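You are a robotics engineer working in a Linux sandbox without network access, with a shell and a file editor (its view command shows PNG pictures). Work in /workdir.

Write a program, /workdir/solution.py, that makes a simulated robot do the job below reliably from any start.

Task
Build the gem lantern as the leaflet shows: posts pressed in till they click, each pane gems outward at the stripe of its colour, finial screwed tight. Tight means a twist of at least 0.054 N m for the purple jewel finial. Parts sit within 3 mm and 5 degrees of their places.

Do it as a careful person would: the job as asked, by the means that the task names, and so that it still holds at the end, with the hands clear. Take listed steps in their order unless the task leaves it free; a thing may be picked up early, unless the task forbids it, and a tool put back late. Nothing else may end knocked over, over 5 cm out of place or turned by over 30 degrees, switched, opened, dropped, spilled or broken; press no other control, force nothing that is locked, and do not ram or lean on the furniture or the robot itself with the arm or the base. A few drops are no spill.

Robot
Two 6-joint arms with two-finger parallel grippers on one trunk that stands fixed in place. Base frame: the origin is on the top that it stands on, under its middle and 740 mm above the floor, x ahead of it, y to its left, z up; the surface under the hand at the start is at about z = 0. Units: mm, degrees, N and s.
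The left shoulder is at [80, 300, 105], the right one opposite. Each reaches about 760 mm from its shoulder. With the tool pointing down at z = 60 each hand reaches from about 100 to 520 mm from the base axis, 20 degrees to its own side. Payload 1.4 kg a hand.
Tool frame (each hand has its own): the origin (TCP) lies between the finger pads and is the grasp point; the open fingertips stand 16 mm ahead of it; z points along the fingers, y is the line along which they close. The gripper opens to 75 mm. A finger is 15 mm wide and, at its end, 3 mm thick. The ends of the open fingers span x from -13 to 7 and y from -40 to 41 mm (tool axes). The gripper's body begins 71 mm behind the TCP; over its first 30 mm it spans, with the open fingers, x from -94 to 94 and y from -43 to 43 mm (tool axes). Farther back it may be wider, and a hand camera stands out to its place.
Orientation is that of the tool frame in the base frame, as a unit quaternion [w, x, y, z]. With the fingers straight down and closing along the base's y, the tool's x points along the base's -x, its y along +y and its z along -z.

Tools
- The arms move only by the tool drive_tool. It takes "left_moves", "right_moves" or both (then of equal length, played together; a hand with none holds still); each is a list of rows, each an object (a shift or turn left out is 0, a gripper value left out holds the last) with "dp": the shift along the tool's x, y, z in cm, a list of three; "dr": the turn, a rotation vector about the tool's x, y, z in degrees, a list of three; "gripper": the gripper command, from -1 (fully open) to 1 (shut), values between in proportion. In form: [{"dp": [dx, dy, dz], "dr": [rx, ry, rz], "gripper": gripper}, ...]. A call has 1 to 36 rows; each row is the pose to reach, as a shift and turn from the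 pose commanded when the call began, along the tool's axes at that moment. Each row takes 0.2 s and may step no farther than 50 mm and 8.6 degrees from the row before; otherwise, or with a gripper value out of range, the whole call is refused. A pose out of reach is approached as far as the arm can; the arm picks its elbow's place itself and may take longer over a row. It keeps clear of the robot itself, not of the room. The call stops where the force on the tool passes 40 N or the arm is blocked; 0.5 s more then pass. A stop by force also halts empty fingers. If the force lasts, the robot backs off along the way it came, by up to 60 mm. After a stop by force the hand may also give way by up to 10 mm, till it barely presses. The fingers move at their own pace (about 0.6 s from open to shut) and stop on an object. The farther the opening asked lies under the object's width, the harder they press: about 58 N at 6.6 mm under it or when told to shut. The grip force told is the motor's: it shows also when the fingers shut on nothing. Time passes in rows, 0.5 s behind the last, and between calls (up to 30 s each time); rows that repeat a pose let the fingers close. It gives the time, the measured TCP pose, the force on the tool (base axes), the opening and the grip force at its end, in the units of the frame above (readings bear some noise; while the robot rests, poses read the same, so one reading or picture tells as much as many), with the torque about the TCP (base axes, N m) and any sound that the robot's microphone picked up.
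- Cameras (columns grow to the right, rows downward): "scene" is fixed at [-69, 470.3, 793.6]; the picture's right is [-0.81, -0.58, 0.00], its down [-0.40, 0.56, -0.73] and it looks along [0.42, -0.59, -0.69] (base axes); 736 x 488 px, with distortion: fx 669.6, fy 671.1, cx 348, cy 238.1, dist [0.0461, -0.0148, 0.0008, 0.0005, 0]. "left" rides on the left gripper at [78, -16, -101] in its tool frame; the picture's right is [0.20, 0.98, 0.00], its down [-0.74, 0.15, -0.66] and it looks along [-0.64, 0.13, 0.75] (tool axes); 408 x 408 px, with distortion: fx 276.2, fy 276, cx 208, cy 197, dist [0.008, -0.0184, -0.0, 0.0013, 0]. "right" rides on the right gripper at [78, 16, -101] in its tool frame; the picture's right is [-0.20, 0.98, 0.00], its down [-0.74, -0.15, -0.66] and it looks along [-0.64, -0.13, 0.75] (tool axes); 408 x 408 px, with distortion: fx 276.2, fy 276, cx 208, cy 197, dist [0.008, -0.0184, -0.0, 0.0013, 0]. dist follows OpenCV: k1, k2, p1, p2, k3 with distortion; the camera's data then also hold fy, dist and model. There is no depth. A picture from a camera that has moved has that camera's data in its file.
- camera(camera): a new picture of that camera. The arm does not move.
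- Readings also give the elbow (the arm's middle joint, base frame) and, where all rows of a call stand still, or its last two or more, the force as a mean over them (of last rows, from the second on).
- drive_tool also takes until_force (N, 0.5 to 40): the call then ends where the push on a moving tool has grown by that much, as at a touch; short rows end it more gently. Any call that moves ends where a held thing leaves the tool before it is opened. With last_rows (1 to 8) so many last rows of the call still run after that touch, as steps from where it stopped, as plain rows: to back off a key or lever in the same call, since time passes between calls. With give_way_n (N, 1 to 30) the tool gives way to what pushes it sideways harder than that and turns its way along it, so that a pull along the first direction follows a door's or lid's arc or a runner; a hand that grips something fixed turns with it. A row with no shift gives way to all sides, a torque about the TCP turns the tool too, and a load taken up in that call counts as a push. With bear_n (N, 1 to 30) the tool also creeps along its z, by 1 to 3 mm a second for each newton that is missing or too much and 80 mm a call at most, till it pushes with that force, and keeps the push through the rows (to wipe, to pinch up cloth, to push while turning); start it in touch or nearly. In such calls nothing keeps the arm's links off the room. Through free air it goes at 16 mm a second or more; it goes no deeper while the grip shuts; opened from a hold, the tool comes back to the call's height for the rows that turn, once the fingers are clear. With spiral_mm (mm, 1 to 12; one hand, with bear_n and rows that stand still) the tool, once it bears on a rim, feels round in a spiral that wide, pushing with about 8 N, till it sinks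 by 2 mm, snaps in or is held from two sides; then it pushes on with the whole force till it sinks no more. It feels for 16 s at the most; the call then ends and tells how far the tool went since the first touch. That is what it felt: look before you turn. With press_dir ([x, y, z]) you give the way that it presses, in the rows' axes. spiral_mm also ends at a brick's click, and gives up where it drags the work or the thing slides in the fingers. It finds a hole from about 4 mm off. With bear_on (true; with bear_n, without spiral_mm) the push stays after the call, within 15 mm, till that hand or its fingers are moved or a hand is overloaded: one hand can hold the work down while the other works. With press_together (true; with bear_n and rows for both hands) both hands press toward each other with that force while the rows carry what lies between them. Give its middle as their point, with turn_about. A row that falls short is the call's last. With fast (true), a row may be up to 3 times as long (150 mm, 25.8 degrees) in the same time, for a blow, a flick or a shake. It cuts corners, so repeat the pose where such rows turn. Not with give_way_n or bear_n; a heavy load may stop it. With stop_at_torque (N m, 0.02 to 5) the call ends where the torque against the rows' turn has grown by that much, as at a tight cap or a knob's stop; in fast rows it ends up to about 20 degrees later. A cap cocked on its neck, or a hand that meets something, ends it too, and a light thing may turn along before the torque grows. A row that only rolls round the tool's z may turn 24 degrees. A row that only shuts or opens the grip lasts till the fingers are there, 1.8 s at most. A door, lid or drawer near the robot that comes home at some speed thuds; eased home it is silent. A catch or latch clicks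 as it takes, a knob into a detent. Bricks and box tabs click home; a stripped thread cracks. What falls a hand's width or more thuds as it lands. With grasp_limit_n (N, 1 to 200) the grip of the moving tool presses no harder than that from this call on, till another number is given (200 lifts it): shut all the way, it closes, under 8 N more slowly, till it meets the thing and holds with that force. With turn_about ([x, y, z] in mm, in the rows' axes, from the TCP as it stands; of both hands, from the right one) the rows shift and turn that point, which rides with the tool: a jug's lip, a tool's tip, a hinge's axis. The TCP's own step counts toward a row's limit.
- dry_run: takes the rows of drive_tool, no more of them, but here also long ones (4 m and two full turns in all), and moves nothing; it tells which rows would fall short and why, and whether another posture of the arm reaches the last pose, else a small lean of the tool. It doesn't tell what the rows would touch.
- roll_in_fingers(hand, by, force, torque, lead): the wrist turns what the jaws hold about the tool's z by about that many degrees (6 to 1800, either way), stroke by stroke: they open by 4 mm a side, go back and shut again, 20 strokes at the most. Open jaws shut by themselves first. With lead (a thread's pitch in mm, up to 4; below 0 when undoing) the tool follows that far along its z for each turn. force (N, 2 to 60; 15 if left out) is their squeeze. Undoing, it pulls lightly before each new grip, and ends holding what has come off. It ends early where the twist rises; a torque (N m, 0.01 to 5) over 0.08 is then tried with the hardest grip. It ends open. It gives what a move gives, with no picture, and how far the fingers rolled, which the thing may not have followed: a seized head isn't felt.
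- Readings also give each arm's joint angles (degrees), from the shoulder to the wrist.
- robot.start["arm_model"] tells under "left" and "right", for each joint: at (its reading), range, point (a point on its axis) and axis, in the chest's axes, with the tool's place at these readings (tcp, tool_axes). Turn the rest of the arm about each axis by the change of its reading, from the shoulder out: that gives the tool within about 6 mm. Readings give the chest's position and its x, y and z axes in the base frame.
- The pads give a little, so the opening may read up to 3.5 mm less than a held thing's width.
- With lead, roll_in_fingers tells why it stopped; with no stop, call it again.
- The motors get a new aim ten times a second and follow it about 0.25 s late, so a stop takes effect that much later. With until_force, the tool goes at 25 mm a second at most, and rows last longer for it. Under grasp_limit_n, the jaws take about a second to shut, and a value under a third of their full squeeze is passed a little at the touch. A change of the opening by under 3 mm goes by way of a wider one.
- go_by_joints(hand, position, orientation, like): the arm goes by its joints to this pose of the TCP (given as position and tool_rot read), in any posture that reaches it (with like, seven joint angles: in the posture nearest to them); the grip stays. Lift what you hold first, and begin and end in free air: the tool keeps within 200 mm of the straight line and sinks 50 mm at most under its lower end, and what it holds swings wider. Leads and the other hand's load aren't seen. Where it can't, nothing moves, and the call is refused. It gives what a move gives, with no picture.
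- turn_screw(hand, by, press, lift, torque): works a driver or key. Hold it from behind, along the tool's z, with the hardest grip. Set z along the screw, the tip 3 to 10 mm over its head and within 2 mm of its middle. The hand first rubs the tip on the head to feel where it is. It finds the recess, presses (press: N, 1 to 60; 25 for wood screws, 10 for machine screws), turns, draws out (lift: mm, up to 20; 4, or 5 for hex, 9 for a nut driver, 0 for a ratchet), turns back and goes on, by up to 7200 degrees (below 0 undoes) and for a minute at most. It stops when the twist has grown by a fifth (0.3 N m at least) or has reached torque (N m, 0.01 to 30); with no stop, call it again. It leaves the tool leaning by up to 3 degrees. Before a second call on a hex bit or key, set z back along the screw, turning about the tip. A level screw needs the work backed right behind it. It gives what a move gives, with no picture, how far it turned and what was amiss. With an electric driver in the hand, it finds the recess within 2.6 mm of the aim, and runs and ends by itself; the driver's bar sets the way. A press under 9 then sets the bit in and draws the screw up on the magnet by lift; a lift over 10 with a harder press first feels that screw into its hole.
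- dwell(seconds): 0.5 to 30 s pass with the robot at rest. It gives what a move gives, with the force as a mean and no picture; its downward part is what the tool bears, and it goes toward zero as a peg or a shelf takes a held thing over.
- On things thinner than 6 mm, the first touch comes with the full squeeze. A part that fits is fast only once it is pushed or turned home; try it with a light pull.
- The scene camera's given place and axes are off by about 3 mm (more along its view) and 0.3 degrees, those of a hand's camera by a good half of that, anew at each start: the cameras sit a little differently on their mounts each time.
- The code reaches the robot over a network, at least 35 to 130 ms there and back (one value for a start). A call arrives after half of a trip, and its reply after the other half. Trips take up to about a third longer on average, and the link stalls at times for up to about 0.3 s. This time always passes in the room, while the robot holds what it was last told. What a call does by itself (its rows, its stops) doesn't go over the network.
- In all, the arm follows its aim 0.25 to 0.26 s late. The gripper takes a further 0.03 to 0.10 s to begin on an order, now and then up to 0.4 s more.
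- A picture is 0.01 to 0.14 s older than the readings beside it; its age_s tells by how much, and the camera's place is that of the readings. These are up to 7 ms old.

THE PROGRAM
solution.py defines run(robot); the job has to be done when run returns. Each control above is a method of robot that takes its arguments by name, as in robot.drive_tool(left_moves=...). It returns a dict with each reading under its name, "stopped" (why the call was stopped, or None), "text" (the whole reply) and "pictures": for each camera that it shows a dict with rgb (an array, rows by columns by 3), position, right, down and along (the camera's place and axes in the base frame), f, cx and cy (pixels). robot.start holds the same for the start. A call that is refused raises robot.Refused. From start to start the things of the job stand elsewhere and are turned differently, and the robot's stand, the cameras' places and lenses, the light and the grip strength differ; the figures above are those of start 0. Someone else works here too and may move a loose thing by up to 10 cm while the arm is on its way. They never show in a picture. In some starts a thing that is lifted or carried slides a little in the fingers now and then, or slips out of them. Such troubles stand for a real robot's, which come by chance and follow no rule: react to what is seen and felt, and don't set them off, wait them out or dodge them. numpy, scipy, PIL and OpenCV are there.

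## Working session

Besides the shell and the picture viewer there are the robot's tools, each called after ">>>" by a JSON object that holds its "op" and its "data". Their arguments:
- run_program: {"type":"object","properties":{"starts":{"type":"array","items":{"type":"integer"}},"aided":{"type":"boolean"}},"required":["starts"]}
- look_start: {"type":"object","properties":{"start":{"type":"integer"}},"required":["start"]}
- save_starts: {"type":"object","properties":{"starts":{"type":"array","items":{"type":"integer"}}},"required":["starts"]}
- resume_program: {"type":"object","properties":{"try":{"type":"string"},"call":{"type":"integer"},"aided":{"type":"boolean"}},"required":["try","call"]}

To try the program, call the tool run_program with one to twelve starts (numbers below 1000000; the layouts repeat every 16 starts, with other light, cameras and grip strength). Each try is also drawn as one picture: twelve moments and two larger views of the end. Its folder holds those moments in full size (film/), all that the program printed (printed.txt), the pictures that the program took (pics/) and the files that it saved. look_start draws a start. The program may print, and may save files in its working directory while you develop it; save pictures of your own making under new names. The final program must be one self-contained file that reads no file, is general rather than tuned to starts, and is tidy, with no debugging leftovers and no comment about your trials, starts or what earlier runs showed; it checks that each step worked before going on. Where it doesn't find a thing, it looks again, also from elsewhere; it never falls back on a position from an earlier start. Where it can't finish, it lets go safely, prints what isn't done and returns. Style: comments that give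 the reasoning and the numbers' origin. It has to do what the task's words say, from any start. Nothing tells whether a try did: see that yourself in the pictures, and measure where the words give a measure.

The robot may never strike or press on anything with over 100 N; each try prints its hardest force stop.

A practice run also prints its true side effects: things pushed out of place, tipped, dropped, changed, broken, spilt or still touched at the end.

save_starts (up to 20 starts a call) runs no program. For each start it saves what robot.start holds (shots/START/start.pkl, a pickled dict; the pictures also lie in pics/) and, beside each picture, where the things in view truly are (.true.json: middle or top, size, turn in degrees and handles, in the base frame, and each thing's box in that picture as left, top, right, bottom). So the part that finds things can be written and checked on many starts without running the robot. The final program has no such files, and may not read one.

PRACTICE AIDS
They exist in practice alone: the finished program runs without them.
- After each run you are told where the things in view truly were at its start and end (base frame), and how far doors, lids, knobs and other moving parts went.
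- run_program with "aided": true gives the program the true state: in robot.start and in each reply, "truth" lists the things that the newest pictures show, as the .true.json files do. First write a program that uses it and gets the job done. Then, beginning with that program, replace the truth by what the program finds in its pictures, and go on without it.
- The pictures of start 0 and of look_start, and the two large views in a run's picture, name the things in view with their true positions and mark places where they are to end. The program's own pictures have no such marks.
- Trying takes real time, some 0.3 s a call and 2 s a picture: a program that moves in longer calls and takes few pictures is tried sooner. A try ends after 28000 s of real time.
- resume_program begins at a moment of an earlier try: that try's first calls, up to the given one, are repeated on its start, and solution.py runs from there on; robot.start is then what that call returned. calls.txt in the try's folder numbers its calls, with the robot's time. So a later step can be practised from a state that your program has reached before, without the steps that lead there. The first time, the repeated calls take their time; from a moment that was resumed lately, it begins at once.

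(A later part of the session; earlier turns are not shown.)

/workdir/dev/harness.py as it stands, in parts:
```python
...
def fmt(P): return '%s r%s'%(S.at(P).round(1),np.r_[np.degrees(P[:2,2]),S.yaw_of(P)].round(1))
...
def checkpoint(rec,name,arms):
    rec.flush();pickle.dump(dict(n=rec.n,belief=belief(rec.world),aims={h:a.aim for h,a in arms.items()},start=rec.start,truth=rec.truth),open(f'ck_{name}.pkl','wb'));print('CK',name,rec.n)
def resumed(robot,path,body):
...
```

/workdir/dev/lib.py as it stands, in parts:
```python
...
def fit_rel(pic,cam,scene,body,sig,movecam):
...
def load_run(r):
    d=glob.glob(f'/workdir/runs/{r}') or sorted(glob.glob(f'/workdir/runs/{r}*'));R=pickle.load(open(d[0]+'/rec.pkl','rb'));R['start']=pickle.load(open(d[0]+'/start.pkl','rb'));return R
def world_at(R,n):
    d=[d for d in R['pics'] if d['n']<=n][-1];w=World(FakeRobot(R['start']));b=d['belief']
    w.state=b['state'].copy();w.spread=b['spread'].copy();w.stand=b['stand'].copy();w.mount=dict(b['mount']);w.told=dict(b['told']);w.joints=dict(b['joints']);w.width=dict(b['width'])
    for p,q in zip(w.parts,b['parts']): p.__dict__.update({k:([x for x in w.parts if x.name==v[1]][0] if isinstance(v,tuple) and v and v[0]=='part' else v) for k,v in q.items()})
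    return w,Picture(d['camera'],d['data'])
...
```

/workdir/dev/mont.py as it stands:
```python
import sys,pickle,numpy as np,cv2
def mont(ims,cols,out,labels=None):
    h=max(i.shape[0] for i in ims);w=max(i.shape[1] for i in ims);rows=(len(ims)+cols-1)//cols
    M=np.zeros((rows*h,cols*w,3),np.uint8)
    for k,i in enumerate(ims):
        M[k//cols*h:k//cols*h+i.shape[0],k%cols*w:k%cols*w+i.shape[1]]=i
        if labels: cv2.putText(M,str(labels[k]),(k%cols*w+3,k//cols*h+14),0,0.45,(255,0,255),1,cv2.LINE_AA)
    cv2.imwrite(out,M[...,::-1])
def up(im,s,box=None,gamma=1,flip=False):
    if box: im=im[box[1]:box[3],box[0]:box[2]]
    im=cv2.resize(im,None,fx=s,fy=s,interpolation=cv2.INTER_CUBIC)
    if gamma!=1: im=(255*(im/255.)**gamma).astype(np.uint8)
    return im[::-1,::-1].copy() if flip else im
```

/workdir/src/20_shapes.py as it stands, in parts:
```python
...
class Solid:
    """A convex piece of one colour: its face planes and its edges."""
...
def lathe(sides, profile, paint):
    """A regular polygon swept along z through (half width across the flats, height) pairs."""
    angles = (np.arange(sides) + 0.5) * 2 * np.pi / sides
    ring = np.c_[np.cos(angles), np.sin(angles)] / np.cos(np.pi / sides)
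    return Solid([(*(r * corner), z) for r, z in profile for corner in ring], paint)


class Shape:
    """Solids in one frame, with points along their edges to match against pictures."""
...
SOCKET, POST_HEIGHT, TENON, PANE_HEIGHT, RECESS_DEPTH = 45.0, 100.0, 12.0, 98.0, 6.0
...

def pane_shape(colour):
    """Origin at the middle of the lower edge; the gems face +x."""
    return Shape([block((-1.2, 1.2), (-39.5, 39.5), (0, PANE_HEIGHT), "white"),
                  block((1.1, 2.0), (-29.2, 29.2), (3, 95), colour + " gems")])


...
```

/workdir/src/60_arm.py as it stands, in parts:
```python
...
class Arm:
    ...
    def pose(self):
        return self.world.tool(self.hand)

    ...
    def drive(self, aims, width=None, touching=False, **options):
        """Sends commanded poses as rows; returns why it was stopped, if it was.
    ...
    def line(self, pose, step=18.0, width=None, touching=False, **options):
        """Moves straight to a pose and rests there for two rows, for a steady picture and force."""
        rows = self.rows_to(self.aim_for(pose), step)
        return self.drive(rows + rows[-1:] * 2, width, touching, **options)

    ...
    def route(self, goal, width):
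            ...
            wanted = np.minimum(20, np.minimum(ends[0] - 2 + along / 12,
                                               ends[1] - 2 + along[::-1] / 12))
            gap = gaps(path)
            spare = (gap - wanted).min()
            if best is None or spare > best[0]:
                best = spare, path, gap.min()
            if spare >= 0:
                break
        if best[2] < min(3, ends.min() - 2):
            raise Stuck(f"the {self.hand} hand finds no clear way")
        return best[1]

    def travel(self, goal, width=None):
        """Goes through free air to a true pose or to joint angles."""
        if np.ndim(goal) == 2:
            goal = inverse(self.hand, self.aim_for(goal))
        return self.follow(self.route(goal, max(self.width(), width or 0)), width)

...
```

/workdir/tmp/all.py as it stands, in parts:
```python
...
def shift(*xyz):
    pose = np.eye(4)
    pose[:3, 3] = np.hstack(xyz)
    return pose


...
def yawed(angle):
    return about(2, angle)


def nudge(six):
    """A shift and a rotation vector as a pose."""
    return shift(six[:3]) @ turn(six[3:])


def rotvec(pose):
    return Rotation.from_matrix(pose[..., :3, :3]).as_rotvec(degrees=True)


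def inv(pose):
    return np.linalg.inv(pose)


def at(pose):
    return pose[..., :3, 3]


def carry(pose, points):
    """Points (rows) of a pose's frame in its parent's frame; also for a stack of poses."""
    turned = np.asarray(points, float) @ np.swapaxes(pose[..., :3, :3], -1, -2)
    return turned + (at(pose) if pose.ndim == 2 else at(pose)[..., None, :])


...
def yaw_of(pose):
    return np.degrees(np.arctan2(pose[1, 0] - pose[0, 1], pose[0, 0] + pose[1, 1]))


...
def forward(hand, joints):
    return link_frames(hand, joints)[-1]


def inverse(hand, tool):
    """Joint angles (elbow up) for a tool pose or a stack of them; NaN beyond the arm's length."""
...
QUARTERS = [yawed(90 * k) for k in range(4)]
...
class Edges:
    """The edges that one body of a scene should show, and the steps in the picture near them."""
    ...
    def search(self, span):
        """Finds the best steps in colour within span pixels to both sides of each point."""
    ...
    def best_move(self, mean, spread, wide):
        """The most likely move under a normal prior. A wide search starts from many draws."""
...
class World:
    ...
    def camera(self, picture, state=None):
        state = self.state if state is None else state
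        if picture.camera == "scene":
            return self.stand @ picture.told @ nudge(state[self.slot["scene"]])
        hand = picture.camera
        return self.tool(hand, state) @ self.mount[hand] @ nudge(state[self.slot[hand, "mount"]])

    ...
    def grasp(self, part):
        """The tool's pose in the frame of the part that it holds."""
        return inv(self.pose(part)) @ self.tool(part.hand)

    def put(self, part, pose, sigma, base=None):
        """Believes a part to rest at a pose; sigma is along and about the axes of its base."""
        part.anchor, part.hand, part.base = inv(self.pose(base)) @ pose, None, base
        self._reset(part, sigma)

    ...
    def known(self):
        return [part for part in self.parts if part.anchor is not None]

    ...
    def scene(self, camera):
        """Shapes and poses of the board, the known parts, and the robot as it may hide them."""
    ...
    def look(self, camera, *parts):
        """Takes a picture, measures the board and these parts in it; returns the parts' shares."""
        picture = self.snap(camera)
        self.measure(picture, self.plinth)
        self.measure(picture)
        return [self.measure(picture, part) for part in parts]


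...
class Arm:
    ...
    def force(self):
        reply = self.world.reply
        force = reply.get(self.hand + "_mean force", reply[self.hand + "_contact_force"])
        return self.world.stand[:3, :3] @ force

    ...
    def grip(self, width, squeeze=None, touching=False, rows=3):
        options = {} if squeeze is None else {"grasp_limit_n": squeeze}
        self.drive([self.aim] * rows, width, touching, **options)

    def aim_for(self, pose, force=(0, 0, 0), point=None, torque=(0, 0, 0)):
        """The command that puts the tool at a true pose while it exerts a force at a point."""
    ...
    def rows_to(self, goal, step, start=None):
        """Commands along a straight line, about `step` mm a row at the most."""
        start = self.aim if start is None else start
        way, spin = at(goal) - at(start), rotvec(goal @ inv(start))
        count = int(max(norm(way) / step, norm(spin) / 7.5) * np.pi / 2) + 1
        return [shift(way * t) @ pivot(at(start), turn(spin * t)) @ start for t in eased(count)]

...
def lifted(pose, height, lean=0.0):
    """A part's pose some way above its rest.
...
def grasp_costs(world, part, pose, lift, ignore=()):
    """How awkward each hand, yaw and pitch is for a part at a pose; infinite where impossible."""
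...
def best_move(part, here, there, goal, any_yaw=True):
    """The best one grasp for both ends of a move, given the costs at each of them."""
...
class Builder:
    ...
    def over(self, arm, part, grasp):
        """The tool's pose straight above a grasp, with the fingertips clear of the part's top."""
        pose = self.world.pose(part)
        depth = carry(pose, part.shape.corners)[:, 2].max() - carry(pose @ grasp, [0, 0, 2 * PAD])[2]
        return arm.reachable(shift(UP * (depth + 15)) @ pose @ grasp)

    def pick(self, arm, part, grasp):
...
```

View /workdir/tmp/a.png

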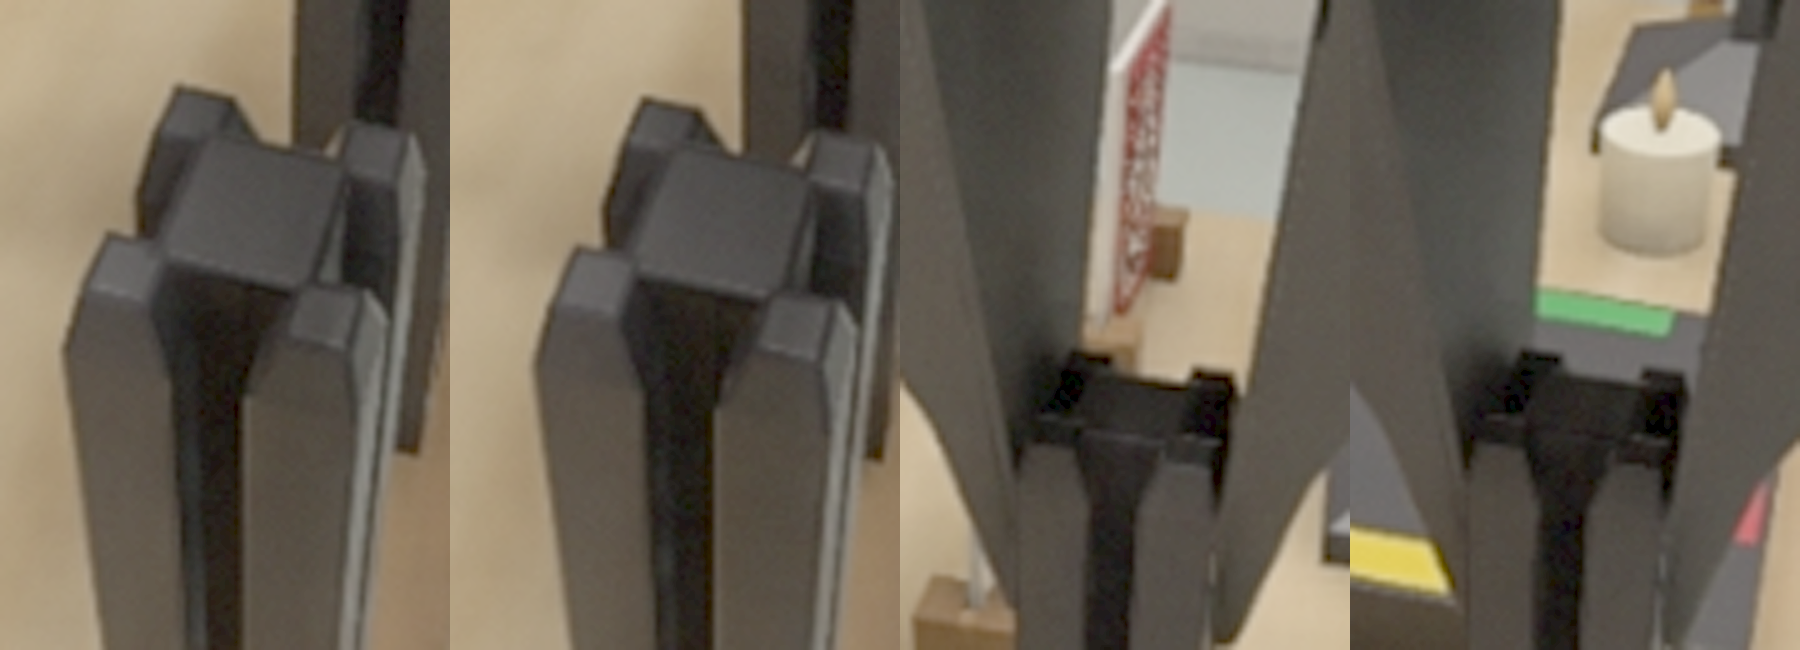

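```bash
cd /workdir/dev; cat >> lib.py <<'E'
def tune(make,par,views,sig,rounds=3,steps=(-1.2,-.6,-.25,.25,.6,1.2),fixed=()):
    "views: (pic,cam,scene) with the body first"
    def score(par):
        sh=make(**par);t=0
        for p,cam,sc in views:
            e=Edges(p,cam,[(sh,sc[0][1])]+sc[1:],0)
            if e.count: e.search(3);t+=(e.score(np.zeros(6),.6)-1.2*e.vote.sum())
        return t
    for r in range(rounds):
        sh=make(**par);shs=[]
        for p,cam,sc in views:
            sc[0]=(sh,sc[0][1]);P,s,e=fit_rel(p,cam,sc,0,sig,False);shs.append(round(s,2))
            if P is not None: sc[0]=(sh,P)
        best=score(par);print(shs,round(best))
        for k in par:
            if k in fixed: continue
            c=[(score({**par,k:par[k]+d}),par[k]+d) for d in steps]+[(best,par[k])]
            best,par[k]=max(c)
        print({k:round(v,2) for k,v in par.items()})
    return par
E
cat > t8.py <<'E'
from lib import *
R=load_run('008');V=[]
for n in (20,23,29,31,33,35,41,47):
    w,p=world_at(R,n);sc=w.scene(p.camera);cam=w.camera(p)
    for part in w.posts[:2 if n<33 else 1]:
        b=1+w.known().index(part);V.append((p,cam,[sc[b]]+sc[:b]+sc[b+1:]))
def make(g,it,ot,zt,core,ct,ten):
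    rib=[(x,y,z) for i,o,z in ((g,9,0),(g,9,zt),(it,ot,100)) for x in(i,o) for y in(i,o)]
    return Shape([Solid(carry(q,rib),'black') for q in QUARTERS]+[lathe(4,[(core,0),(core,ct)],'black'),lathe(4,[(ten,-12),(ten,0)],'black')])
tune(make,dict(g=2.2,it=3.9,ot=7.6,zt=94,core=4.6,ct=100,ten=4.8),V,[.5,.5,.3,.3,.3,.5])
E
time python t8.py
```

```text
[0.92, 0.96, 0.93, 0.93, 0.91, 0.95, 0.93, 0.95, 0.95, 0.83, 0.94, 0.94] 485
{'g': 2.2, 'it': 3.9, 'ot': 7.85, 'zt': 95.2, 'core': 4.6, 'ct': 100, 'ten': 5.05}
[0.94, 0.97, 0.93, 0.95, 0.91, 0.96, 0.94, 0.97, 0.95, 0.87, 0.95, 0.97] 536
{'g': 2.2, 'it': 4.15, 'ot': 7.85, 'zt': 95.2, 'core': 4.6, 'ct': 100, 'ten': 4.8}
[0.92, 0.98, 0.91, 0.99, 0.91, 0.97, 0.94, 0.99, 0.94, 0.86, 0.94, 0.96] 542
{'g': 2.2, 'it': 4.15, 'ot': 7.85, 'zt': 95.2, 'core': 4.6, 'ct': 100, 'ten': 4.8}
real	0m10.551s
user	0m10.686s
sys	0m0.056s
```

```bash
cd /workdir; python - <<'E'
s=open('src/20_shapes.py').read()
a=s.index('    rib = [');b=s.index('def pane_shape')
s=s[:a]+'''    rib = [(x, y, z) for *span, z in ((2.2, 9, 0), (2.2, 9, 95.2), (4.1, 7.85, POST_HEIGHT))
           for x in span for y in span]
    return Shape([Solid(carry(quarter, rib), "black") for quarter in QUARTERS]
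                 + [lathe(4, [(4.6, 0), (4.6, POST_HEIGHT)], "black"),
                    lathe(4, [(4.9, -TENON), (4.9, 0)], "black")])


'''+s[b:]
open('src/20_shapes.py','w').write(s)
s=open('src/60_arm.py').read()
s=s.replace("if best[2] < min(3, ends.min() - 2):","if ends[1] < 0 or best[2] < min(3, ends.min() - 2):")
open('src/60_arm.py','w').write(s)
E
cat > solution.py <<'E'
import sys; sys.path.insert(0,'/workdir/dev')
from harness import *
from sol import *
def body(rec,B):
    w=B.world
    post=w.posts[0];g=shift(45,-45,33)
    m=best_move(post,grasp_costs(w,post,w.pose(post),30),grasp_costs(w,post,g,30),g)
    arm=B.arms[m.hand]
    rest=B.pick(arm,post,m.grasp)
    arm.line(lifted(rest,30)@w.grasp(post),5)
    w.look(arm.hand,post)
    arm.travel(lifted(m.goal,30)@w.grasp(post))
    w.look(arm.hand,post);w.look('scene',post)
    arm.line(lifted(m.goal,20)@w.grasp(post))
    checkpoint(rec,'b',B.arms)
    np.set_printoptions(precision=2)
    q0=w.joints[arm.hand].copy();sc=np.array([.04,.04,-.04,.15,.15,.15])
    for k in (1,2,3,4,5,6,5,4,3,2,1,0,-1,-2,-3,-4,-5,-6,-5,-4,-3,-2,-1,0,6,0,-6,0):
        arm.drive([forward(arm.hand,q0+k*sc)],touching=True);print('!',k,(w.joints[arm.hand]-q0)/sc)
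    for k in (0,1,2,1,0):
        arm.drive([forward(arm.hand,q0+(k+a)*sc) for a in (8,-7,6,-5,4,-3,2,-1,0)],touching=True);print('! dither',k,(w.joints[arm.hand]-q0)/sc)
def run(robot): resumed(robot,'008*/ck_a.pkl',body)
E
```

```text
(no output)
```

>>> {"op": "resume_program", "data": {"try": "008_start5", "call": 18}}

```text
start 5: the program ran to its end; ended at 101 s after 49 calls; force stops 0; side effects: lantern post3 is still touched; picture: runs/009_start5/film.png
truly, at the start (base frame, mm): battery candle middle [300.0, -109.0, 38.0], turned 178.0 degrees; blue gem pane middle [403.0, 355.0, 58.0], turned -90.0 degrees; yellow gem pane middle [403.0, 235.0, 58.0], turned -90.0 degrees; green gem pane middle [403.0, -145.0, 58.0], turned -90.0 degrees; red gem pane middle [403.0, -265.0, 58.0], turned -90.0 degrees; black lantern roof middle [277.0, -227.0, 40.0], turned 93.0 degrees; grooved corner post middle [260.0, 360.0, 70.0], turned -90.0 degrees; grooved corner post middle [260.0, 310.0, 70.0], turned -90.0 degrees; grooved corner post middle [260.0, 260.0, 70.0], turned -90.0 degrees; grooved corner post middle [260.0, 210.0, 70.0], turned -90.0 degrees; purple jewel finial middle [314.0, -338.0, 25.0], turned -116.0 degrees; lantern project board middle [345.0, 45.0, 16.0], turned -90.0 degrees; black lantern plinth middle [310.0, 45.0, 21.0], turned -90.0 degrees; white washing basket middle [415.0, 590.0, 30.0], turned -90.0 degrees; pink t-shirt middle [314.0, 585.0, 36.0], its own corners (two of the hem, then the upper outer ends) [[307.0, 649.0, 5.0], [294.0, 617.0, 6.0], [333.0, 507.0, 5.0], [282.0, 663.0, 6.0]], the middle of its top edge [346.0, 644.0, 37.0], 20% lying open; gem lantern leaflet middle [614.0, 45.0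, 133.0], turned -86.0 degrees
truly, at the end (base frame, mm): battery candle middle [300.0, -109.0, 38.0], turned 178.0 degrees; blue gem pane middle [403.0, 355.0, 58.0], turned -90.0 degrees; yellow gem pane middle [403.0, 235.0, 58.0], turned -90.0 degrees; green gem pane middle [403.0, -145.0, 58.0], turned -90.0 degrees; red gem pane middle [403.0, -265.0, 58.0], turned -90.0 degrees; black lantern roof middle [277.0, -227.0, 40.0], turned 93.0 degrees; grooved corner post middle [260.0, 260.0, 70.0], turned -90.0 degrees; grooved corner post middle [354.0, 0.0, 94.0], turned -91.0 degrees; purple jewel finial middle [314.0, -338.0, 25.0], turned -116.0 degrees; black lantern plinth middle [310.0, 45.0, 21.0], turned -90.0 degrees; lantern project board middle [345.0, 45.0, 16.0], turned -90.0 degrees; gem lantern leaflet middle [614.0, 45.0, 133.0], turned -86.0 degrees
calls 67 real 76 cpu 1
! 1 [ 0.  0. -0.  0.  0.  0.]
! 2 [1.96 4.76 9.24 3.4  1.62 0.14]
! 3 [0.94 0.63 4.16 3.87 1.67 0.89]
! 4 [ 5.02  2.85 15.09  5.89  5.12  3.32]
! 5 [6.1  2.79 9.58 5.92 4.41 3.54]
! 6 [ 6.7   5.74 15.47  7.26  7.01  6.14]
! 5 [ 6.7   5.91 16.31  7.44  7.01  6.14]
! 4 [ 6.7   5.91 16.31  7.44  7.01  6.14]
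! 3 [ 7.9  -6.76 -7.71  1.47  6.03  4.08]
! 2 [ 4.97 -3.87 -1.05  1.84  5.12  3.44]
! 1 [2.62 2.69 8.09 2.85 2.41 0.32]
! 0 [ 0.66  6.29 18.19  3.91  1.55 -0.05]
! -1 [ 0.76 -9.25 -5.5  -2.13  1.44 -0.21]
! -2 [ 0.76 -9.09 -4.66 -1.95  1.44 -0.21]
! -3 [-4.02 -4.61  4.12 -0.32 -1.42 -3.97]
! -4 [-3.35 -1.36  9.5  -0.56 -1.39 -3.72]
! -5 [-3.74 -8.61 -1.72 -4.68 -2.31 -3.98]
! -6 [-3.97 -9.44 -4.18 -5.1  -2.32 -4.04]
! -5 [-2.04 -9.81 -9.43 -6.5  -2.21 -3.53]
! -4 [-1.91 -7.98 -0.74 -4.57 -2.2  -4.03]
! -3 [ -1.67 -12.18 -13.13  -5.33  -2.06  -3.03]
! -2 [ -2.15 -12.   -12.25  -5.12  -2.09  -3.16]
! -1 [-0.41 -3.01  2.15 -0.92  0.62 -0.51]
! 0 [ 0.34 -6.84 -4.4  -1.68  0.66 -0.31]
! 6 [ 5.04 -4.6  -5.27  2.24  5.43  6.05]
! 0 [ 2.19 -6.54 -3.49 -0.18  2.49  1.51]
! -6 [ -3.77 -12.65  -9.75  -5.61  -3.93  -4.91]
! 0 [ 4.15 -5.56  0.37  0.7   1.52 -0.62]
! dither 0 [ 3.07 -2.43  2.34  0.34  0.81  0.26]
! dither 1 [ 3.08 -1.28  3.78  1.19  1.68  0.66]
! dither 2 [2.19 0.39 3.69 1.43 3.35 1.84]
! dither 1 [4.76 0.81 2.8  1.83 3.28 0.81]
! dither 0 [ 2.25 -8.24 -5.44 -1.68  1.52  0.11]
```

```bash
cd /workdir/dev; cat > t8.py <<'E'
from lib import *
R=load_run('009');cmd=None
for n,name,kw,r in R['log']:
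    if name!='drive_tool': continue
    T=shift(r['left_position']);w_,x,y,z=r['left_tool_rot'];T[:3,:3]=Rotation.from_quat([x,y,z,w_]).as_matrix()
    if cmd is None: cmd=T;t0=r['time_s'];continue
    row=kw['left_moves'][-1];cmd=cmd@nudge(np.r_[np.array(row['dp'])*10,row['dr']])
    print(n,'%.1f'%(r['time_s']-t0),'dp',at(T)-at(cmd),'dr',rotvec(T@inv(cmd)),'dq',inverse('left',T)-inverse('left',cmd),r['left_joint angles']);t0=r['time_s']
print(r['text'])
E
python t8.py; grep -A3 'PIC' ../runs/009*/out.txt | cut -c1-150 | tail -12
```

```text
21 1.3 dp [-0.38 -0.02  0.06] dr [-0.19 -0.05 -0.34] dq [-0.09 -0.15  0.11  0.03 -0.21 -0.42] [24.3, -13.2, 0.0, 108.1, 77.8, 75.2, -68.5]
22 2.2 dp [-0.39  0.3   0.06] dr [-0.32  0.07 -0.23] dq [-0.29 -0.13  0.09  0.1  -0.39 -0.49] [23.9, -13.7, 0.0, 117.2, 69.5, 75.2, -68.4]
24 1.2 dp [-0.78  0.18 -0.37] dr [-0.46  0.25 -0.29] dq [-0.38 -0.09  0.15  0.14 -0.6  -0.62] [23.9, -13.7, 0.0, 117.2, 69.5, 75.2, -68.4]
25 1.2 dp [0.01 0.06 0.08] dr [-0.1   0.22 -0.5 ] dq [-0.17  0.2  -0.18  0.31 -0.26 -0.66] [24.2, -13.6, 0.0, 116.9, 69.6, 75.6, -68.3]
26 1.1 dp [0.09 0.45 0.73] dr [-0.14  0.32 -0.4 ] dq [-0.33  0.26 -0.38  0.54 -0.35 -0.72] [23.8, -13.8, 0.0, 117.1, 69.6, 75.2, -68.3]
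27 1.2 dp [-0.03  0.04  0.09] dr [-0.36  0.1  -0.34] dq [-0.31 -0.02 -0.01  0.12 -0.45 -0.61] [24.1, -14.1, 0.0, 117.5, 69.1, 75.3, -68.2]
28 1.9 dp [-0.03  0.04  0.09] dr [-0.36  0.1  -0.34] dq [-0.31 -0.02 -0.01  0.12 -0.45 -0.61] [24.1, -14.1, 0.0, 117.5, 69.1, 75.3, -68.2]
29 3.0 dp [ 0.06  0.57 -0.12] dr [-0.35  0.04 -0.3 ] dq [-0.42 -0.09  0.1   0.06 -0.42 -0.68] [24.1, -13.5, 0.0, 110.3, 75.8, 75.3, -68.1]
31 3.3 dp [-2.28 -0.28  1.04] dr [-0.32  0.3  -0.41] dq [ 0.07 -0.35  0.3   0.08 -0.5  -0.26] [45.9, 32.5, 0.0, 55.4, 80.7, 78.8, -47.0]
34 1.4 dp [-1.47 -0.45 -0.44] dr [-0.33  0.49 -0.3 ] dq [-0.06 -0.08  0.21  0.02 -0.64 -0.24] [45.8, 31.5, 0.0, 59.9, 77.1, 78.8, -47.1]
35 0.7 dp [-1.13 -0.91 -0.29] dr [-0.54  0.45 -0.44] dq [-0.1  -0.12  0.25 -0.13 -0.79 -0.39] [45.8, 31.5, 0.0, 59.9, 77.1, 78.9, -47.1]
36 0.8 dp [-1.28 -0.66  0.06] dr [-0.34  0.48 -0.58] dq [-0.06  0.03 -0.08  0.23 -0.7  -0.52] [45.8, 31.6, 0.0, 59.6, 77.5, 79.2, -47.1]
37 0.7 dp [-1.53 -0.12  0.41] dr [-0.47  0.54 -0.56] dq [-0.14 -0.18  0.17  0.15 -0.84 -0.56] [45.8, 31.4, 0.0, 59.9, 77.5, 79.2, -47.1]
38 0.8 dp [-1.09 -0.48  1.85] dr [-0.36  0.21 -0.41] dq [-0.01 -0.13 -0.23  0.3  -0.47 -0.34] [45.9, 31.6, 0.0, 59.3, 77.9, 79.6, -46.7]
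39 0.7 dp [-1.74 -0.84  0.99] dr [-0.48  0.41 -0.58] dq [-0.01 -0.17  0.03  0.15 -0.73 -0.46] [46.0, 31.6, 0.0, 59.5, 77.9, 79.6, -46.6]
40 0.8 dp [-1.   -0.59  1.32] dr [-0.37  0.25 -0.28] dq [-0.03 -0.09 -0.16  0.2  -0.49 -0.22] [46.1, 31.6, 0.0, 59.4, 78.0, 80.0, -46.2]
41 0.7 dp [-1.34 -0.14  1.29] dr [-0.16  0.29 -0.15] dq [ 0.01 -0.05 -0.24  0.38 -0.34 -0.07] [46.1, 31.6, 0.0, 59.4, 78.0, 79.9, -46.2]
42 0.8 dp [-1.69  0.32  1.15] dr [ 0.05  0.33 -0.01] dq [ 0.05 -0.01 -0.28  0.53 -0.19  0.08] [46.1, 31.6, 0.0, 59.4, 78.0, 79.9, -46.2]
43 0.7 dp [-2.13 -0.02  0.41] dr [-0.16  0.08 -0.25] dq [ 0.14 -0.47  0.64 -0.21 -0.19 -0.08] [46.1, 31.2, 0.0, 60.2, 77.3, 79.7, -46.7]
44 0.8 dp [-1.58  0.24  0.66] dr [-0.11  0.13 -0.12] dq [ 0.06 -0.32  0.34 -0.01 -0.17 -0.02] [46.0, 31.3, 0.0, 59.9, 77.3, 79.7, -46.7]
45 0.7 dp [-1.43 -0.21  0.31] dr [-0.14  0.36 -0.42] dq [ 0.01 -0.01 -0.07  0.3  -0.43 -0.34] [45.8, 31.5, 0.0, 59.7, 77.3, 79.2, -47.2]
46 0.8 dp [-1.07 -0.15  0.96] dr [-0.09  0.41 -0.29] dq [-0.03  0.17 -0.52  0.61 -0.41 -0.24] [45.8, 31.6, 0.0, 59.3, 77.5, 79.2, -47.2]
47 0.9 dp [-1.22  0.01  1.11] dr [-0.31  0.05 -0.18] dq [ 0.01 -0.41  0.39 -0.15 -0.28 -0.12] [45.8, 31.1, 0.0, 60.1, 76.7, 79.2, -47.2]
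48 0.8 dp [-1.57  0.46  1.05] dr [-0.1   0.09 -0.05] dq [ 0.05 -0.36  0.32  0.03 -0.13  0.04] [45.8, 31.1, 0.0, 60.1, 76.7, 79.1, -47.2]
49 0.7 dp [-1.22  0.82  1.2 ] dr [-0.13  0.32 -0.35] dq [-0.1  -0.14 -0.07  0.42 -0.41 -0.38] [45.6, 31.1, 0.0, 60.1, 76.7, 78.7, -47.7]
50 0.8 dp [-1.06  0.47  1.13] dr [-0.    0.29 -0.2 ] dq [-0.03  0.03 -0.33  0.54 -0.26 -0.19] [45.6, 31.3, 0.0, 59.7, 76.7, 78.7, -47.7]
51 0.7 dp [-0.91  0.03  1.17] dr [-0.22  0.1  -0.12] dq [-0.01 -0.22  0.08  0.07 -0.24 -0.08] [45.6, 31.0, 0.0, 60.1, 76.2, 78.6, -47.7]
52 0.8 dp [-1.26  0.58  0.8 ] dr [-0.01  0.14  0.02] dq [ 0.02 -0.21  0.14  0.16 -0.1   0.07] [45.6, 31.1, 0.0, 60.1, 76.2, 78.6, -47.7]
53 0.7 dp [-1.21 -0.37  0.17] dr [-0.22  0.1  -0.12] dq [ 0.06 -0.27  0.39 -0.2  -0.23 -0.01] [45.7, 31.0, 0.0, 60.4, 76.0, 78.6, -47.7]
54 0.8 dp [-0.86 -0.83  1.33] dr [-0.41  0.04 -0.33] dq [ 0.03 -0.24  0.08 -0.06 -0.38 -0.24] [45.7, 31.1, 0.0, 60.1, 76.2, 78.6, -47.7]
55 0.7 dp [-1.52 -0.38  0.4 ] dr [-0.46  0.18 -0.33] dq [-0.   -0.44  0.62 -0.33 -0.51 -0.24] [45.7, 30.9, 0.0, 60.6, 76.1, 78.6, -47.7]
56 0.8 dp [-1.07 -0.74  0.65] dr [-0.66  0.13 -0.47] dq [-0.06 -0.48  0.62 -0.45 -0.66 -0.41] [45.7, 30.9, 0.0, 60.6, 76.1, 78.6, -47.7]
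57 0.7 dp [-0.92 -0.29  0.71] dr [-0.3   0.21 -0.21] dq [-0.03 -0.16  0.09  0.03 -0.4  -0.16] [45.7, 31.3, 0.0, 59.9, 76.9, 79.0, -47.3]
58 0.8 dp [-1.07 -0.55  0.76] dr [-0.51  0.17 -0.34] dq [-0.04 -0.35  0.39 -0.23 -0.54 -0.28] [45.8, 31.2, 0.0, 60.0, 76.9, 79.0, -47.2]
59 0.8 dp [-1.   -0.89  0.62] dr [-0.77  0.18 -0.28] dq [-0.09 -0.51  0.67 -0.55 -0.73 -0.24] [46.0, 31.3, 0.0, 60.2, 77.3, 79.8, -46.2]
60 0.7 dp [-1.67  0.25  0.76] dr [-0.18  0.19 -0.1 ] dq [ 0.03 -0.34  0.35 -0.01 -0.27 -0.01] [45.9, 31.2, 0.0, 60.0, 77.0, 79.4, -46.9]
61 0.8 dp [-2.06  0.38  0.7 ] dr [-0.16  0.29 -0.17] dq [ 0.03 -0.34  0.36  0.08 -0.34 -0.06] [45.6, 31.0, 0.0, 60.3, 76.2, 78.3, -48.0]
62 0.8 dp [-2.17 -0.45  1.16] dr [-0.27  0.22 -0.51] dq [ 0.11 -0.3   0.2   0.13 -0.42 -0.33] [45.9, 31.2, 0.0, 59.9, 77.1, 79.1, -47.3]
63 2.3 dp [-1.87 -0.85  0.66] dr [-0.34  0.32 -0.36] dq [ 0.07 -0.18  0.12  0.07 -0.52 -0.2 ] [45.9, 31.3, 0.0, 59.9, 77.0, 79.1, -47.2]
64 2.4 dp [-1.53 -0.81  0.71] dr [-0.38  0.29 -0.41] dq [ 0.03 -0.17  0.1   0.05 -0.54 -0.29] [45.9, 31.4, 0.0, 59.8, 77.2, 79.2, -47.0]
65 2.4 dp [-0.68 -0.46  0.36] dr [-0.34  0.19 -0.29] dq [-0.05 -0.15  0.15 -0.07 -0.44 -0.26] [45.8, 31.4, 0.0, 59.9, 77.2, 79.3, -46.9]
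66 2.3 dp [-1.73 -0.31 -0.09] dr [-0.06  0.28 -0.41] dq [ 0.09 -0.09  0.14  0.14 -0.3  -0.27] [46.0, 31.5, 0.0, 59.8, 77.3, 79.4, -47.1]
67 2.4 dp [-1.37 -0.55  0.96] dr [-0.43  0.08 -0.33] dq [ 0.03 -0.41  0.43 -0.23 -0.42 -0.22] [45.9, 31.2, 0.0, 60.0, 76.9, 79.2, -47.2]
time_s: 100.8
left_position: [355.5, -4.0, 141.3]
left_tool_rot: [0.105, 0.725, 0.674, -0.093]
left_contact_force: [-1.7, 0.6, -1.0]
left_ft_torque: [0.01, 0.0, 0.0]
left_width: 17.4
left_gripper_force: 54.2
left_joint angles: [45.9, 31.2, 0.0, 60.0, 76.9, 79.2, -47.2]
left_elbow: [169.1, 187.1, 329.8]
right_position: [220.4, -394.6, 322.1]
right_tool_rot: [0.447, 0.229, 0.857, -0.12]
right_contact_force: [-0.2, -0.3, 1.0]
right_ft_torque: [-0.01, 0.01, -0.01]
right_width: 75.1
right_gripper_force: 0.0
right_joint angles: [-31.3, -40.5, 0.0, 95.4, 70.0, 89.0, -0.8]
right_elbow: [-67.6, -222.2, 308.8]
left joints allow a turn about the tool's z of: [70.0, -170.0]
chest position: [-0.0, -0.1, 104.8]
chest axes: [[1.0, 0.0, 0.0], [0.0, 1.0, 0.0], [0.0, 0.0, 1.0]]
       plinth 0.95 [ 0.2 -0.  33. ] r[ 0.  0. -0.] sd[0.1 0.1 0.  0.  0.  0. ] dcam [-0.1  0.3  0.2]
       board 0.64  dcam [ 0.1  0.1 -0.2]
       post 1 0.94 [-49.4 165.7  57.5] r[0.2 0.6 0.5] sd[0.5 0.2 0.6 0.2 0.3 0.4] dcam [-0.   0.1 -0. ]
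--
32 PIC left look
       plinth 1.00 [ 0.2 -0.  33. ] r[ 0.  0. -0.] sd[0.1 0.1 0.  0.  0.  0. ] dcam [0.5 0.4 0.6]
       board 0.96  dcam [ 0.4  0.3 -0. ]
       post 1 0.96 [ 43.3 -43.5  62.7] r[ 0.4 -0.3  0.1] sd[0.5 0.2 0.6 0.1 0.2 0.4] dcam [ 0.  0. -0.]
33 PIC scene look
       plinth 0.99 [ 0.3 -0.  33. ] r[ 0.  0. -0.] sd[0.1 0.1 0.  0.  0.  0. ] dcam [-0.6 -0.1 -0.1]
       board 0.85  dcam [-0.1 -0.9 -0.6]
34 L line 3  t68 [355.4  -3.9 139.9] F [ 2.2 -1.8  0.7] w 17.4 g54  
```

```bash
cd /workdir; head -3 runs/009_start5/calls.txt; tail -1 runs/009_start5/calls.txt
cat > solution.py <<'E'
import sys; sys.path.insert(0,'/workdir/dev')
from harness import *
from sol import *
def body(rec,B):
    w=B.world
    post=w.posts[0];arm=B.arms[post.hand];G=w.grasp(post)
    goal=w.pose(w.plinth)@shift(45,-45,0)@yawed(90*round(yaw_of(w.pose(post))/90))
    def rep(t): print('!',t,'tip',carry(w.pose(post),[0,0,-12])-at(goal),fmt(w.pose(post)),'F',arm.force(),'click' in arm.heard)
    def up(dx=0,dy=0):
        arm.line(shift(dx,dy,14)@goal@G);arm.line(shift(dx,dy,14)@goal@G);rep('up')
    for k in range(5):
        up();arm.line(lifted(goal,9)@G,2,touching=True);rep('peck')
    for d in ((1.5,1.0),(-1.5,1.5)):
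        up(*d)
        arm.drive([arm.aim]*3,bear_n=4,spiral_mm=4,press_dir=(-w.told[arm.hand][2,:3]).tolist());rep('spiral');print('!',w.reply['stopped'],w.reply['time_s'],w.reply['text'][-200:].replace('\n',' '))
        if 'click' in arm.heard: break
    w.look(arm.hand,post)
def run(robot): resumed(robot,'009*/ck_b.pkl',body)
E
```

```text
1 3.8 s drive_tool
2 7.5 s drive_tool
3 7.6 s camera
67 100.8 s drive_tool
```

>>> {"op": "resume_program", "data": {"try": "009_start5", "call": 34}}

```text
start 5: the program ran to its end; ended at 115 s after 22 calls; force stops 0; side effects: lantern post3 is still touched; picture: runs/010_start5/film.png
truly, at the start (base frame, mm): battery candle middle [300.0, -109.0, 38.0], turned 178.0 degrees; blue gem pane middle [403.0, 355.0, 58.0], turned -90.0 degrees; yellow gem pane middle [403.0, 235.0, 58.0], turned -90.0 degrees; green gem pane middle [403.0, -145.0, 58.0], turned -90.0 degrees; red gem pane middle [403.0, -265.0, 58.0], turned -90.0 degrees; black lantern roof middle [277.0, -227.0, 40.0], turned 93.0 degrees; grooved corner post middle [260.0, 360.0, 70.0], turned -90.0 degrees; grooved corner post middle [260.0, 310.0, 70.0], turned -90.0 degrees; grooved corner post middle [260.0, 260.0, 70.0], turned -90.0 degrees; grooved corner post middle [260.0, 210.0, 70.0], turned -90.0 degrees; purple jewel finial middle [314.0, -338.0, 25.0], turned -116.0 degrees; lantern project board middle [345.0, 45.0, 16.0], turned -90.0 degrees; black lantern plinth middle [310.0, 45.0, 21.0], turned -90.0 degrees; white washing basket middle [415.0, 590.0, 30.0], turned -90.0 degrees; pink t-shirt middle [314.0, 585.0, 36.0], its own corners (two of the hem, then the upper outer ends) [[307.0, 649.0, 5.0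], [294.0, 617.0, 6.0], [333.0, 507.0, 5.0], [282.0, 663.0, 6.0]], the middle of its top edge [346.0, 644.0, 37.0], 20% lying open; gem lantern leaflet middle [614.0, 45.0, 133.0], turned -86.0 degrees
truly, at the end (base frame, mm): battery candle middle [300.0, -109.0, 38.0], turned 178.0 degrees; blue gem pane middle [403.0, 355.0, 58.0], turned -90.0 degrees; yellow gem pane middle [403.0, 235.0, 58.0], turned -90.0 degrees; green gem pane middle [403.0, -145.0, 58.0], turned -90.0 degrees; red gem pane middle [403.0, -265.0, 58.0], turned -90.0 degrees; black lantern roof middle [277.0, -227.0, 40.0], turned 93.0 degrees; grooved corner post middle [260.0, 260.0, 70.0], turned -90.0 degrees; grooved corner post middle [351.0, 4.0, 89.0], turned -89.0 degrees; purple jewel finial middle [314.0, -338.0, 25.0], turned -116.0 degrees; black lantern plinth middle [310.0, 45.0, 21.0], turned -90.0 degrees; lantern project board middle [345.0, 45.0, 16.0], turned -90.0 degrees; gem lantern leaflet middle [614.0, 45.0, 133.0], turned -86.0 degrees
calls 56 real 82 cpu 0
! up tip [-0.7  0.   2.5] [ 44.6 -45.   47.5] r[ 0.  -0.1 -0. ] F [ 2.  -2.5  2.9] False
! peck tip [ 0.9 -1.  -2.2] [ 46.  -46.   42.8] r[-0.3  0.1 -0. ] F [-0.7  0.7 -0.7] False
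! up tip [ 0.9 -0.4  1.3] [ 46.1 -45.5  46.3] r[-0.3  0.1  0.1] F [ 1.4 -2.1  1.4] False
! peck tip [ 1.4 -0.3 -3.8] [ 46.6 -45.3  41.2] r[-0.1  0.1  0.1] F [ 1.3 -1.3  0.4] False
! up tip [-0.7  0.5  2.4] [ 44.6 -44.6  47.4] r[ 0.1 -0.2 -0.2] F [-0.4  0.3 -0.6] False
! peck tip [ 0.9 -0.2 -3.1] [ 46.1 -45.2  41.9] r[ 0.  -0.1 -0.1] F [ 1.5 -1.5  0.6] False
! up tip [ 0.6 -0.5  1.1] [ 45.9 -45.6  46.1] r[-0.1 -0.1  0.1] F [ 1.8 -2.2  1.6] False
! peck tip [ 1.2 -0.3 -2.7] [ 46.4 -45.4  42.3] r[-0.   0.   0.1] F [ 1.6 -1.9  0.3] False
! up tip [0.2 0.8 2. ] [ 45.5 -44.3  47. ] r[ 0.  -0.1  0.1] F [-1.8  1.8 -0.9] False
! peck tip [ 1.  -0.8 -4. ] [ 46.2 -45.8  41. ] r[-0.1  0.1 -0.1] F [ 2.2 -1.8  1.1] False
! up tip [0.8 1.1 3. ] [ 46.1 -44.   48. ] r[ 0.2 -0.3 -0.4] F [-0.8  1.  -0.8] False
! spiral tip [ 1.8 -1.4 -9.4] [ 47.  -46.2  35.6] r[-0.3  0.8 -0.3] F [ 0.5 -0.7  3.8] False
! stopped in row 3 (left hand): it sank and bears again, or is held from two sides; the commanded pose is now the measured one 95.7 chest axes: [[1.0, 0.0, 0.0], [0.0, 1.0, 0.0], [0.0, 0.0, 1.0]] hear
! up tip [-3.4  3.2  3.2] [ 41.9 -41.9  48.2] r[ 0.5 -0.6 -0.2] F [-2.   1.7 -1.4] False
! spiral tip [-3.   4.4  1.8] [ 42.3 -40.9  46.8] r[ 0.2 -1.3  1.3] F [-0.4  0.2  5.6] False
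! None 115.3 t the tool's z of: [70.0, -170.0] the left tool went since the first touch: [-0.1, -0.6, 0.0] chest position: [-0.0, -0.1, 104.8] chest axes: [[1.0, 0.0, 0.0001], [0.0, 1.0, 0.0], [-0.000
```

```bash
cd /workdir; cat > solution.py <<'E'
import sys; sys.path.insert(0,'/workdir/dev')
from harness import *
from sol import *
def body(rec,B):
    w=B.world
    post=w.posts[0];arm=B.arms[post.hand];G=w.grasp(post)
    goal=w.pose(w.plinth)@shift(45,-45,0)@yawed(90*round(yaw_of(w.pose(post))/90))
    def rep(t): print('!',t,'tip',carry(w.pose(post),[0,0,-12])-at(goal),fmt(w.pose(post)),'F',arm.force(),'click' in arm.heard)
    arm.line(shift(0,0,14)@goal@G);rep('up')
    arm.line(lifted(goal,8)@G,2,touching=True);rep('peck')
    arm.line(lifted(goal,2)@G,2,touching=True);rep('in')
    for f in (4,8,12,16,20,24,28,32):
        a=arm.aim_for(lifted(goal,2)@G,[0,0,-f],at(goal));r=arm.rows_to(a,2);arm.drive(r+r[-1:]*3,touching=True);rep(f)
        if 'click' in arm.heard: print('!',[l for l in arm.heard.split('\n') if 'click' in l]);break
    w.look(arm.hand,post)
    arm.line(goal@G,2,touching=True);rep('relax')
    arm.grip(34);w.put(post,goal,[1,1,1,1,1,2],w.plinth)
    arm.line(B.over(arm,post,G),8)
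    w.look(arm.hand,post);print('!',fmt(w.pose(post)))
    checkpoint(rec,'c',B.arms)
def run(robot): resumed(robot,'009*/ck_b.pkl',body)
E
```

```text
(no output)
```

>>> {"op": "resume_program", "data": {"try": "009_start5", "call": 34}}

```text
start 5: the program ran to its end; ended at 95 s after 16 calls; force stops 0; side effects: none; picture: runs/011_start5/film.png
truly, at the start (base frame, mm): battery candle middle [300.0, -109.0, 38.0], turned 178.0 degrees; blue gem pane middle [403.0, 355.0, 58.0], turned -90.0 degrees; yellow gem pane middle [403.0, 235.0, 58.0], turned -90.0 degrees; green gem pane middle [403.0, -145.0, 58.0], turned -90.0 degrees; red gem pane middle [403.0, -265.0, 58.0], turned -90.0 degrees; black lantern roof middle [277.0, -227.0, 40.0], turned 93.0 degrees; grooved corner post middle [260.0, 360.0, 70.0], turned -90.0 degrees; grooved corner post middle [260.0, 310.0, 70.0], turned -90.0 degrees; grooved corner post middle [260.0, 260.0, 70.0], turned -90.0 degrees; grooved corner post middle [260.0, 210.0, 70.0], turned -90.0 degrees; purple jewel finial middle [314.0, -338.0, 25.0], turned -116.0 degrees; lantern project board middle [345.0, 45.0, 16.0], turned -90.0 degrees; black lantern plinth middle [310.0, 45.0, 21.0], turned -90.0 degrees; white washing basket middle [415.0, 590.0, 30.0], turned -90.0 degrees; pink t-shirt middle [314.0, 585.0, 36.0], its own corners (two of the hem, then the upper outer ends) [[307.0, 649.0, 5.0], [294.0, 617.0, 6.0], [333.0, 507.0, 5.0], [282.0, 663.0, 6.0]], the middle of its top edge [346.0, 644.0, 37.0], 20% lying open; gem lantern leaflet middle [614.0, 45.0, 133.0], turned -86.0 degrees
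truly, at the end (base frame, mm): battery candle middle [300.0, -109.0, 38.0], turned 178.0 degrees; blue gem pane middle [403.0, 355.0, 58.0], turned -90.0 degrees; yellow gem pane middle [403.0, 235.0, 58.0], turned -90.0 degrees; green gem pane middle [403.0, -145.0, 58.0], turned -90.0 degrees; red gem pane middle [403.0, -265.0, 58.0], turned -90.0 degrees; black lantern roof middle [277.0, -227.0, 40.0], turned 93.0 degrees; grooved corner post middle [260.0, 260.0, 70.0], turned -90.0 degrees; grooved corner post middle [355.0, 0.0, 77.0], turned -91.0 degrees; purple jewel finial middle [314.0, -338.0, 25.0], turned -116.0 degrees; black lantern plinth middle [310.0, 45.0, 21.0], turned -90.0 degrees; lantern project board middle [345.0, 45.0, 16.0], turned -90.0 degrees; gem lantern leaflet middle [614.0, 45.0, 133.0], turned -86.0 degrees
calls 50 real 35 cpu 0
! up tip [-0.6 -0.2  2.7] [ 44.7 -45.2  47.7] r[ 0.3  0.  -0. ] F [ 2.1 -2.   3.2] False
! peck tip [ 0.5 -0.8 -2. ] [ 45.7 -45.8  43. ] r[-0.4  0.2 -0. ] F [-0.3 -0.3  0.3] False
! in tip [ 0.5 -1.2 -8.3] [ 45.7 -46.3  36.7] r[-0.3  0.1 -0.1] F [ 1.4 -1.1  2.5] False
! 4 tip [ 0.4 -1.1 -9.3] [ 45.6 -46.1  35.7] r[-0.3  0.3 -0.2] F [ 2.  -1.2  3.8] False
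! 8 tip [ 0.4 -0.8 -9.8] [ 45.6 -45.9  35.2] r[-0.3  0.  -0.2] F [-1.6  2.5  3.1] False
! 12 tip [  0.5  -0.3 -10.7] [ 45.7 -45.3  34.3] r[-0.2  0.3 -0.2] F [ 1.2 -1.2 11.3] False
! 16 tip [ -0.3  -0.6 -11. ] [ 45.  -45.6  34. ] r[-0.2  0.1 -0.2] F [ 2.1 -1.1 12.8] False
! 20 tip [ -0.8  -0.  -11.4] [ 44.5 -45.1  33.6] r[ 0.  -0.1 -0.1] F [ 0.5  0.3 14.7] False
! 24 tip [ -0.9   0.6 -12.1] [ 44.4 -44.5  32.9] r[ 0.  -0.1 -0.1] F [-0.3  0.5 18.2] False
! 28 tip [ -1.9   0.8 -12.3] [ 43.4 -44.3  32.7] r[ 0.3 -0.2 -0.1] F [-0.9  1.4 18.5] False
! 32 tip [ -3.2   2.4 -14.3] [ 42.1 -42.7  30.7] r[ 0.4 -0.5 -0.1] F [ 2.5 -0.6 23.8] False
! relax tip [  0.9  -1.9 -10.1] [ 46.  -46.8  34.9] r[-0.7  0.4 -0.4] F [2.6 0.3 9.4] False
! [ 45.6 -44.9  33.9] r[-0.  -0.  -0.3]
```

```bash
cd /workdir/dev; cat > t8.py <<'E'
from lib import *
for run in ('008','009','010','011'):
  R=load_run(run);keys=set()
  for n,name,kw,r in R['log']:
    for k in r:
        if k not in keys and not k.startswith(('left_','right_')): print(run,n,k,str(r[k])[:60] if k not in('text','pictures','truth') else '')
        keys.add(k)
E
python t8.py | grep -v 'text\|stopped\|time_s\|chest\|pictures\|allow'; grep -v '^ \|^!' ../runs/011*/out.txt | cut -c1-140;  grep -v '^ *board\|^!\|plinth' ../runs/009*/out.txt | cut -c1-150 | head -24
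```

```text
008 1 truth 
008 3 taken 
008 43 left hand out of reach, approached as far as the arm can row 1 (row 1: the arm would meet the other arm; short by 7.0
008 62 stops so far 1, the hardest at 40 N
009 20 taken 
010 52 the left tool went since the first touch [0.1, -0.9, -11.9]
010 52 heard snap
010 56 taken 
011 38 heard snap
011 46 taken 
35 L line 3  t69 [355.1  -3.7 136.3] F [ 2.1 -2.   3.2] w 17.2 g54  
36 L line 8  t71 [355.   -3.9 131.6] F [-0.3 -0.3  0.3] w 17.2 g54  
37 L line 7  t73 [355.1  -4.4 125.2] F [ 1.4 -1.1  2.5] w 17.2 g54  
38 L  6  t75 [355.   -3.9 124.2] F [ 2.  -1.2  3.8] w 17.2 g54  heard: snap
39 L  6  t76 [355.1  -4.1 123.7] F [-1.6  2.5  3.1] w 17.2 g53  
40 L  6  t78 [355.4  -3.1 122.8] F [ 1.2 -1.2 11.3] w 17.2 g54  
41 L  6  t80 [354.6  -3.7 122.5] F [ 2.1 -1.1 12.8] w 17.2 g54  
42 L  6  t82 [354.4  -3.4 122.1] F [ 0.5  0.3 14.7] w 17.2 g54  
43 L  6  t84 [354.3  -2.8 121.4] F [-0.3  0.5 18.2] w 17.2 g54  
44 L  6  t85 [353.8  -2.9 121.2] F [-0.9  1.4 18.5] w 17.2 g54  
45 L  6  t87 [352.6  -1.7 119.2] F [ 2.5 -0.6 23.8] w 17.2 g53  
46 PIC left look
47 L line 17  t91 [354.5  -4.2 123.1] F [2.6 0.2 9.4] w 17.2 g54  
48 L grip 3  t92 [351.8  -1.8 117.9] F [-0.2  0.9  0.9] w 34.2 g0  
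49 L line 11  t95 [355.6  -3.7 159.7] F [-1.4  1.6 -1.2] w 34.2 g0  
50 PIC left look
CK c 50
19 L pick>travel>follow 24  t50 [263.  205.8 154.4] F [-0.4  0.5  0.1] w 34.0 g0  
20 PIC left pick>look
       post 1 0.91 [-49.7 165.   26. ] r[-0.  -0.1  0.5] sd[0.2 0.3 0.1 0.2 0.1 0.4] dcam [-0.1  0.1 -0.4]
21 L pick>line 3  t51 [262.6 205.2 155.3] F [-0.3  0.6 -0.8] w 34.0 g0  
22 L pick>line 8  t53 [262.8 206.7 117.4] F [ 0.3 -0.5  0.9] w 34.0 g0  
23 PIC left pick>look
       post 1 0.94 [-49.7 165.1  26. ] r[-0.1 -0.1  0.6] sd[0.2 0.3 0.1 0.2 0.1 0.3] dcam [-0.1  0.  -0.2]
24 L pick>settle>line 3  t55 [262.8 206.7 117.4] F [-0.2 -0.5  0.5] w 34.0 g0  
25 L pick>settle>line 3  t56 [263.9 206.5 118.2] F [-0.2  0.2  0.2] w 34.0 g0  
26 L pick>settle>line 3  t57 [263.2 207.  118.4] F [ 0.9 -0.7  0.4] w 34.0 g0  
27 L pick>settle>line 3  t58 [263.  206.2 117.1] F [-0.  -0.  -0.4] w 34.0 g0  
28 L pick>grip 6 {'grasp_limit_n': 200} t60 [263.  206.2 117.1] F [ 0.   0.1 -0.1] w 17.4 g54  
29 L line 12  t63 [263.4 206.1 146.9] F [-0.1 -0.1 -1.1] w 17.4 g54  
30 PIC left look
       post 1 0.94 [-49.4 165.7  57.5] r[0.2 0.6 0.5] sd[0.5 0.2 0.6 0.2 0.3 0.4] dcam [-0.   0.1 -0. ]
31 L travel>follow 13  t66 [354.3  -4.4 152. ] F [-2.1  2.2 -1.8] w 17.4 g54  
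32 PIC left look
       post 1 0.96 [ 43.3 -43.5  62.7] r[ 0.4 -0.3  0.1] sd[0.5 0.2 0.6 0.1 0.2 0.4] dcam [ 0.  0. -0.]
33 PIC scene look
34 L line 3  t68 [355.4  -3.9 139.9] F [ 2.2 -1.8  0.7] w 17.4 g54  
CK b 34
35 L  1  t68 [355.4  -3.9 139.9] F [ 2.5 -0.8  0.6] w 17.4 g54  
36 L  1  t69 [354.9  -3.2 140.1] F [ 1.5 -0.6  1. ] w 17.4 g54  
37 L  1  t70 [354.3  -2.2 140.3] F [ 1.6 -1.6  0.6] w 17.4 g54  
```

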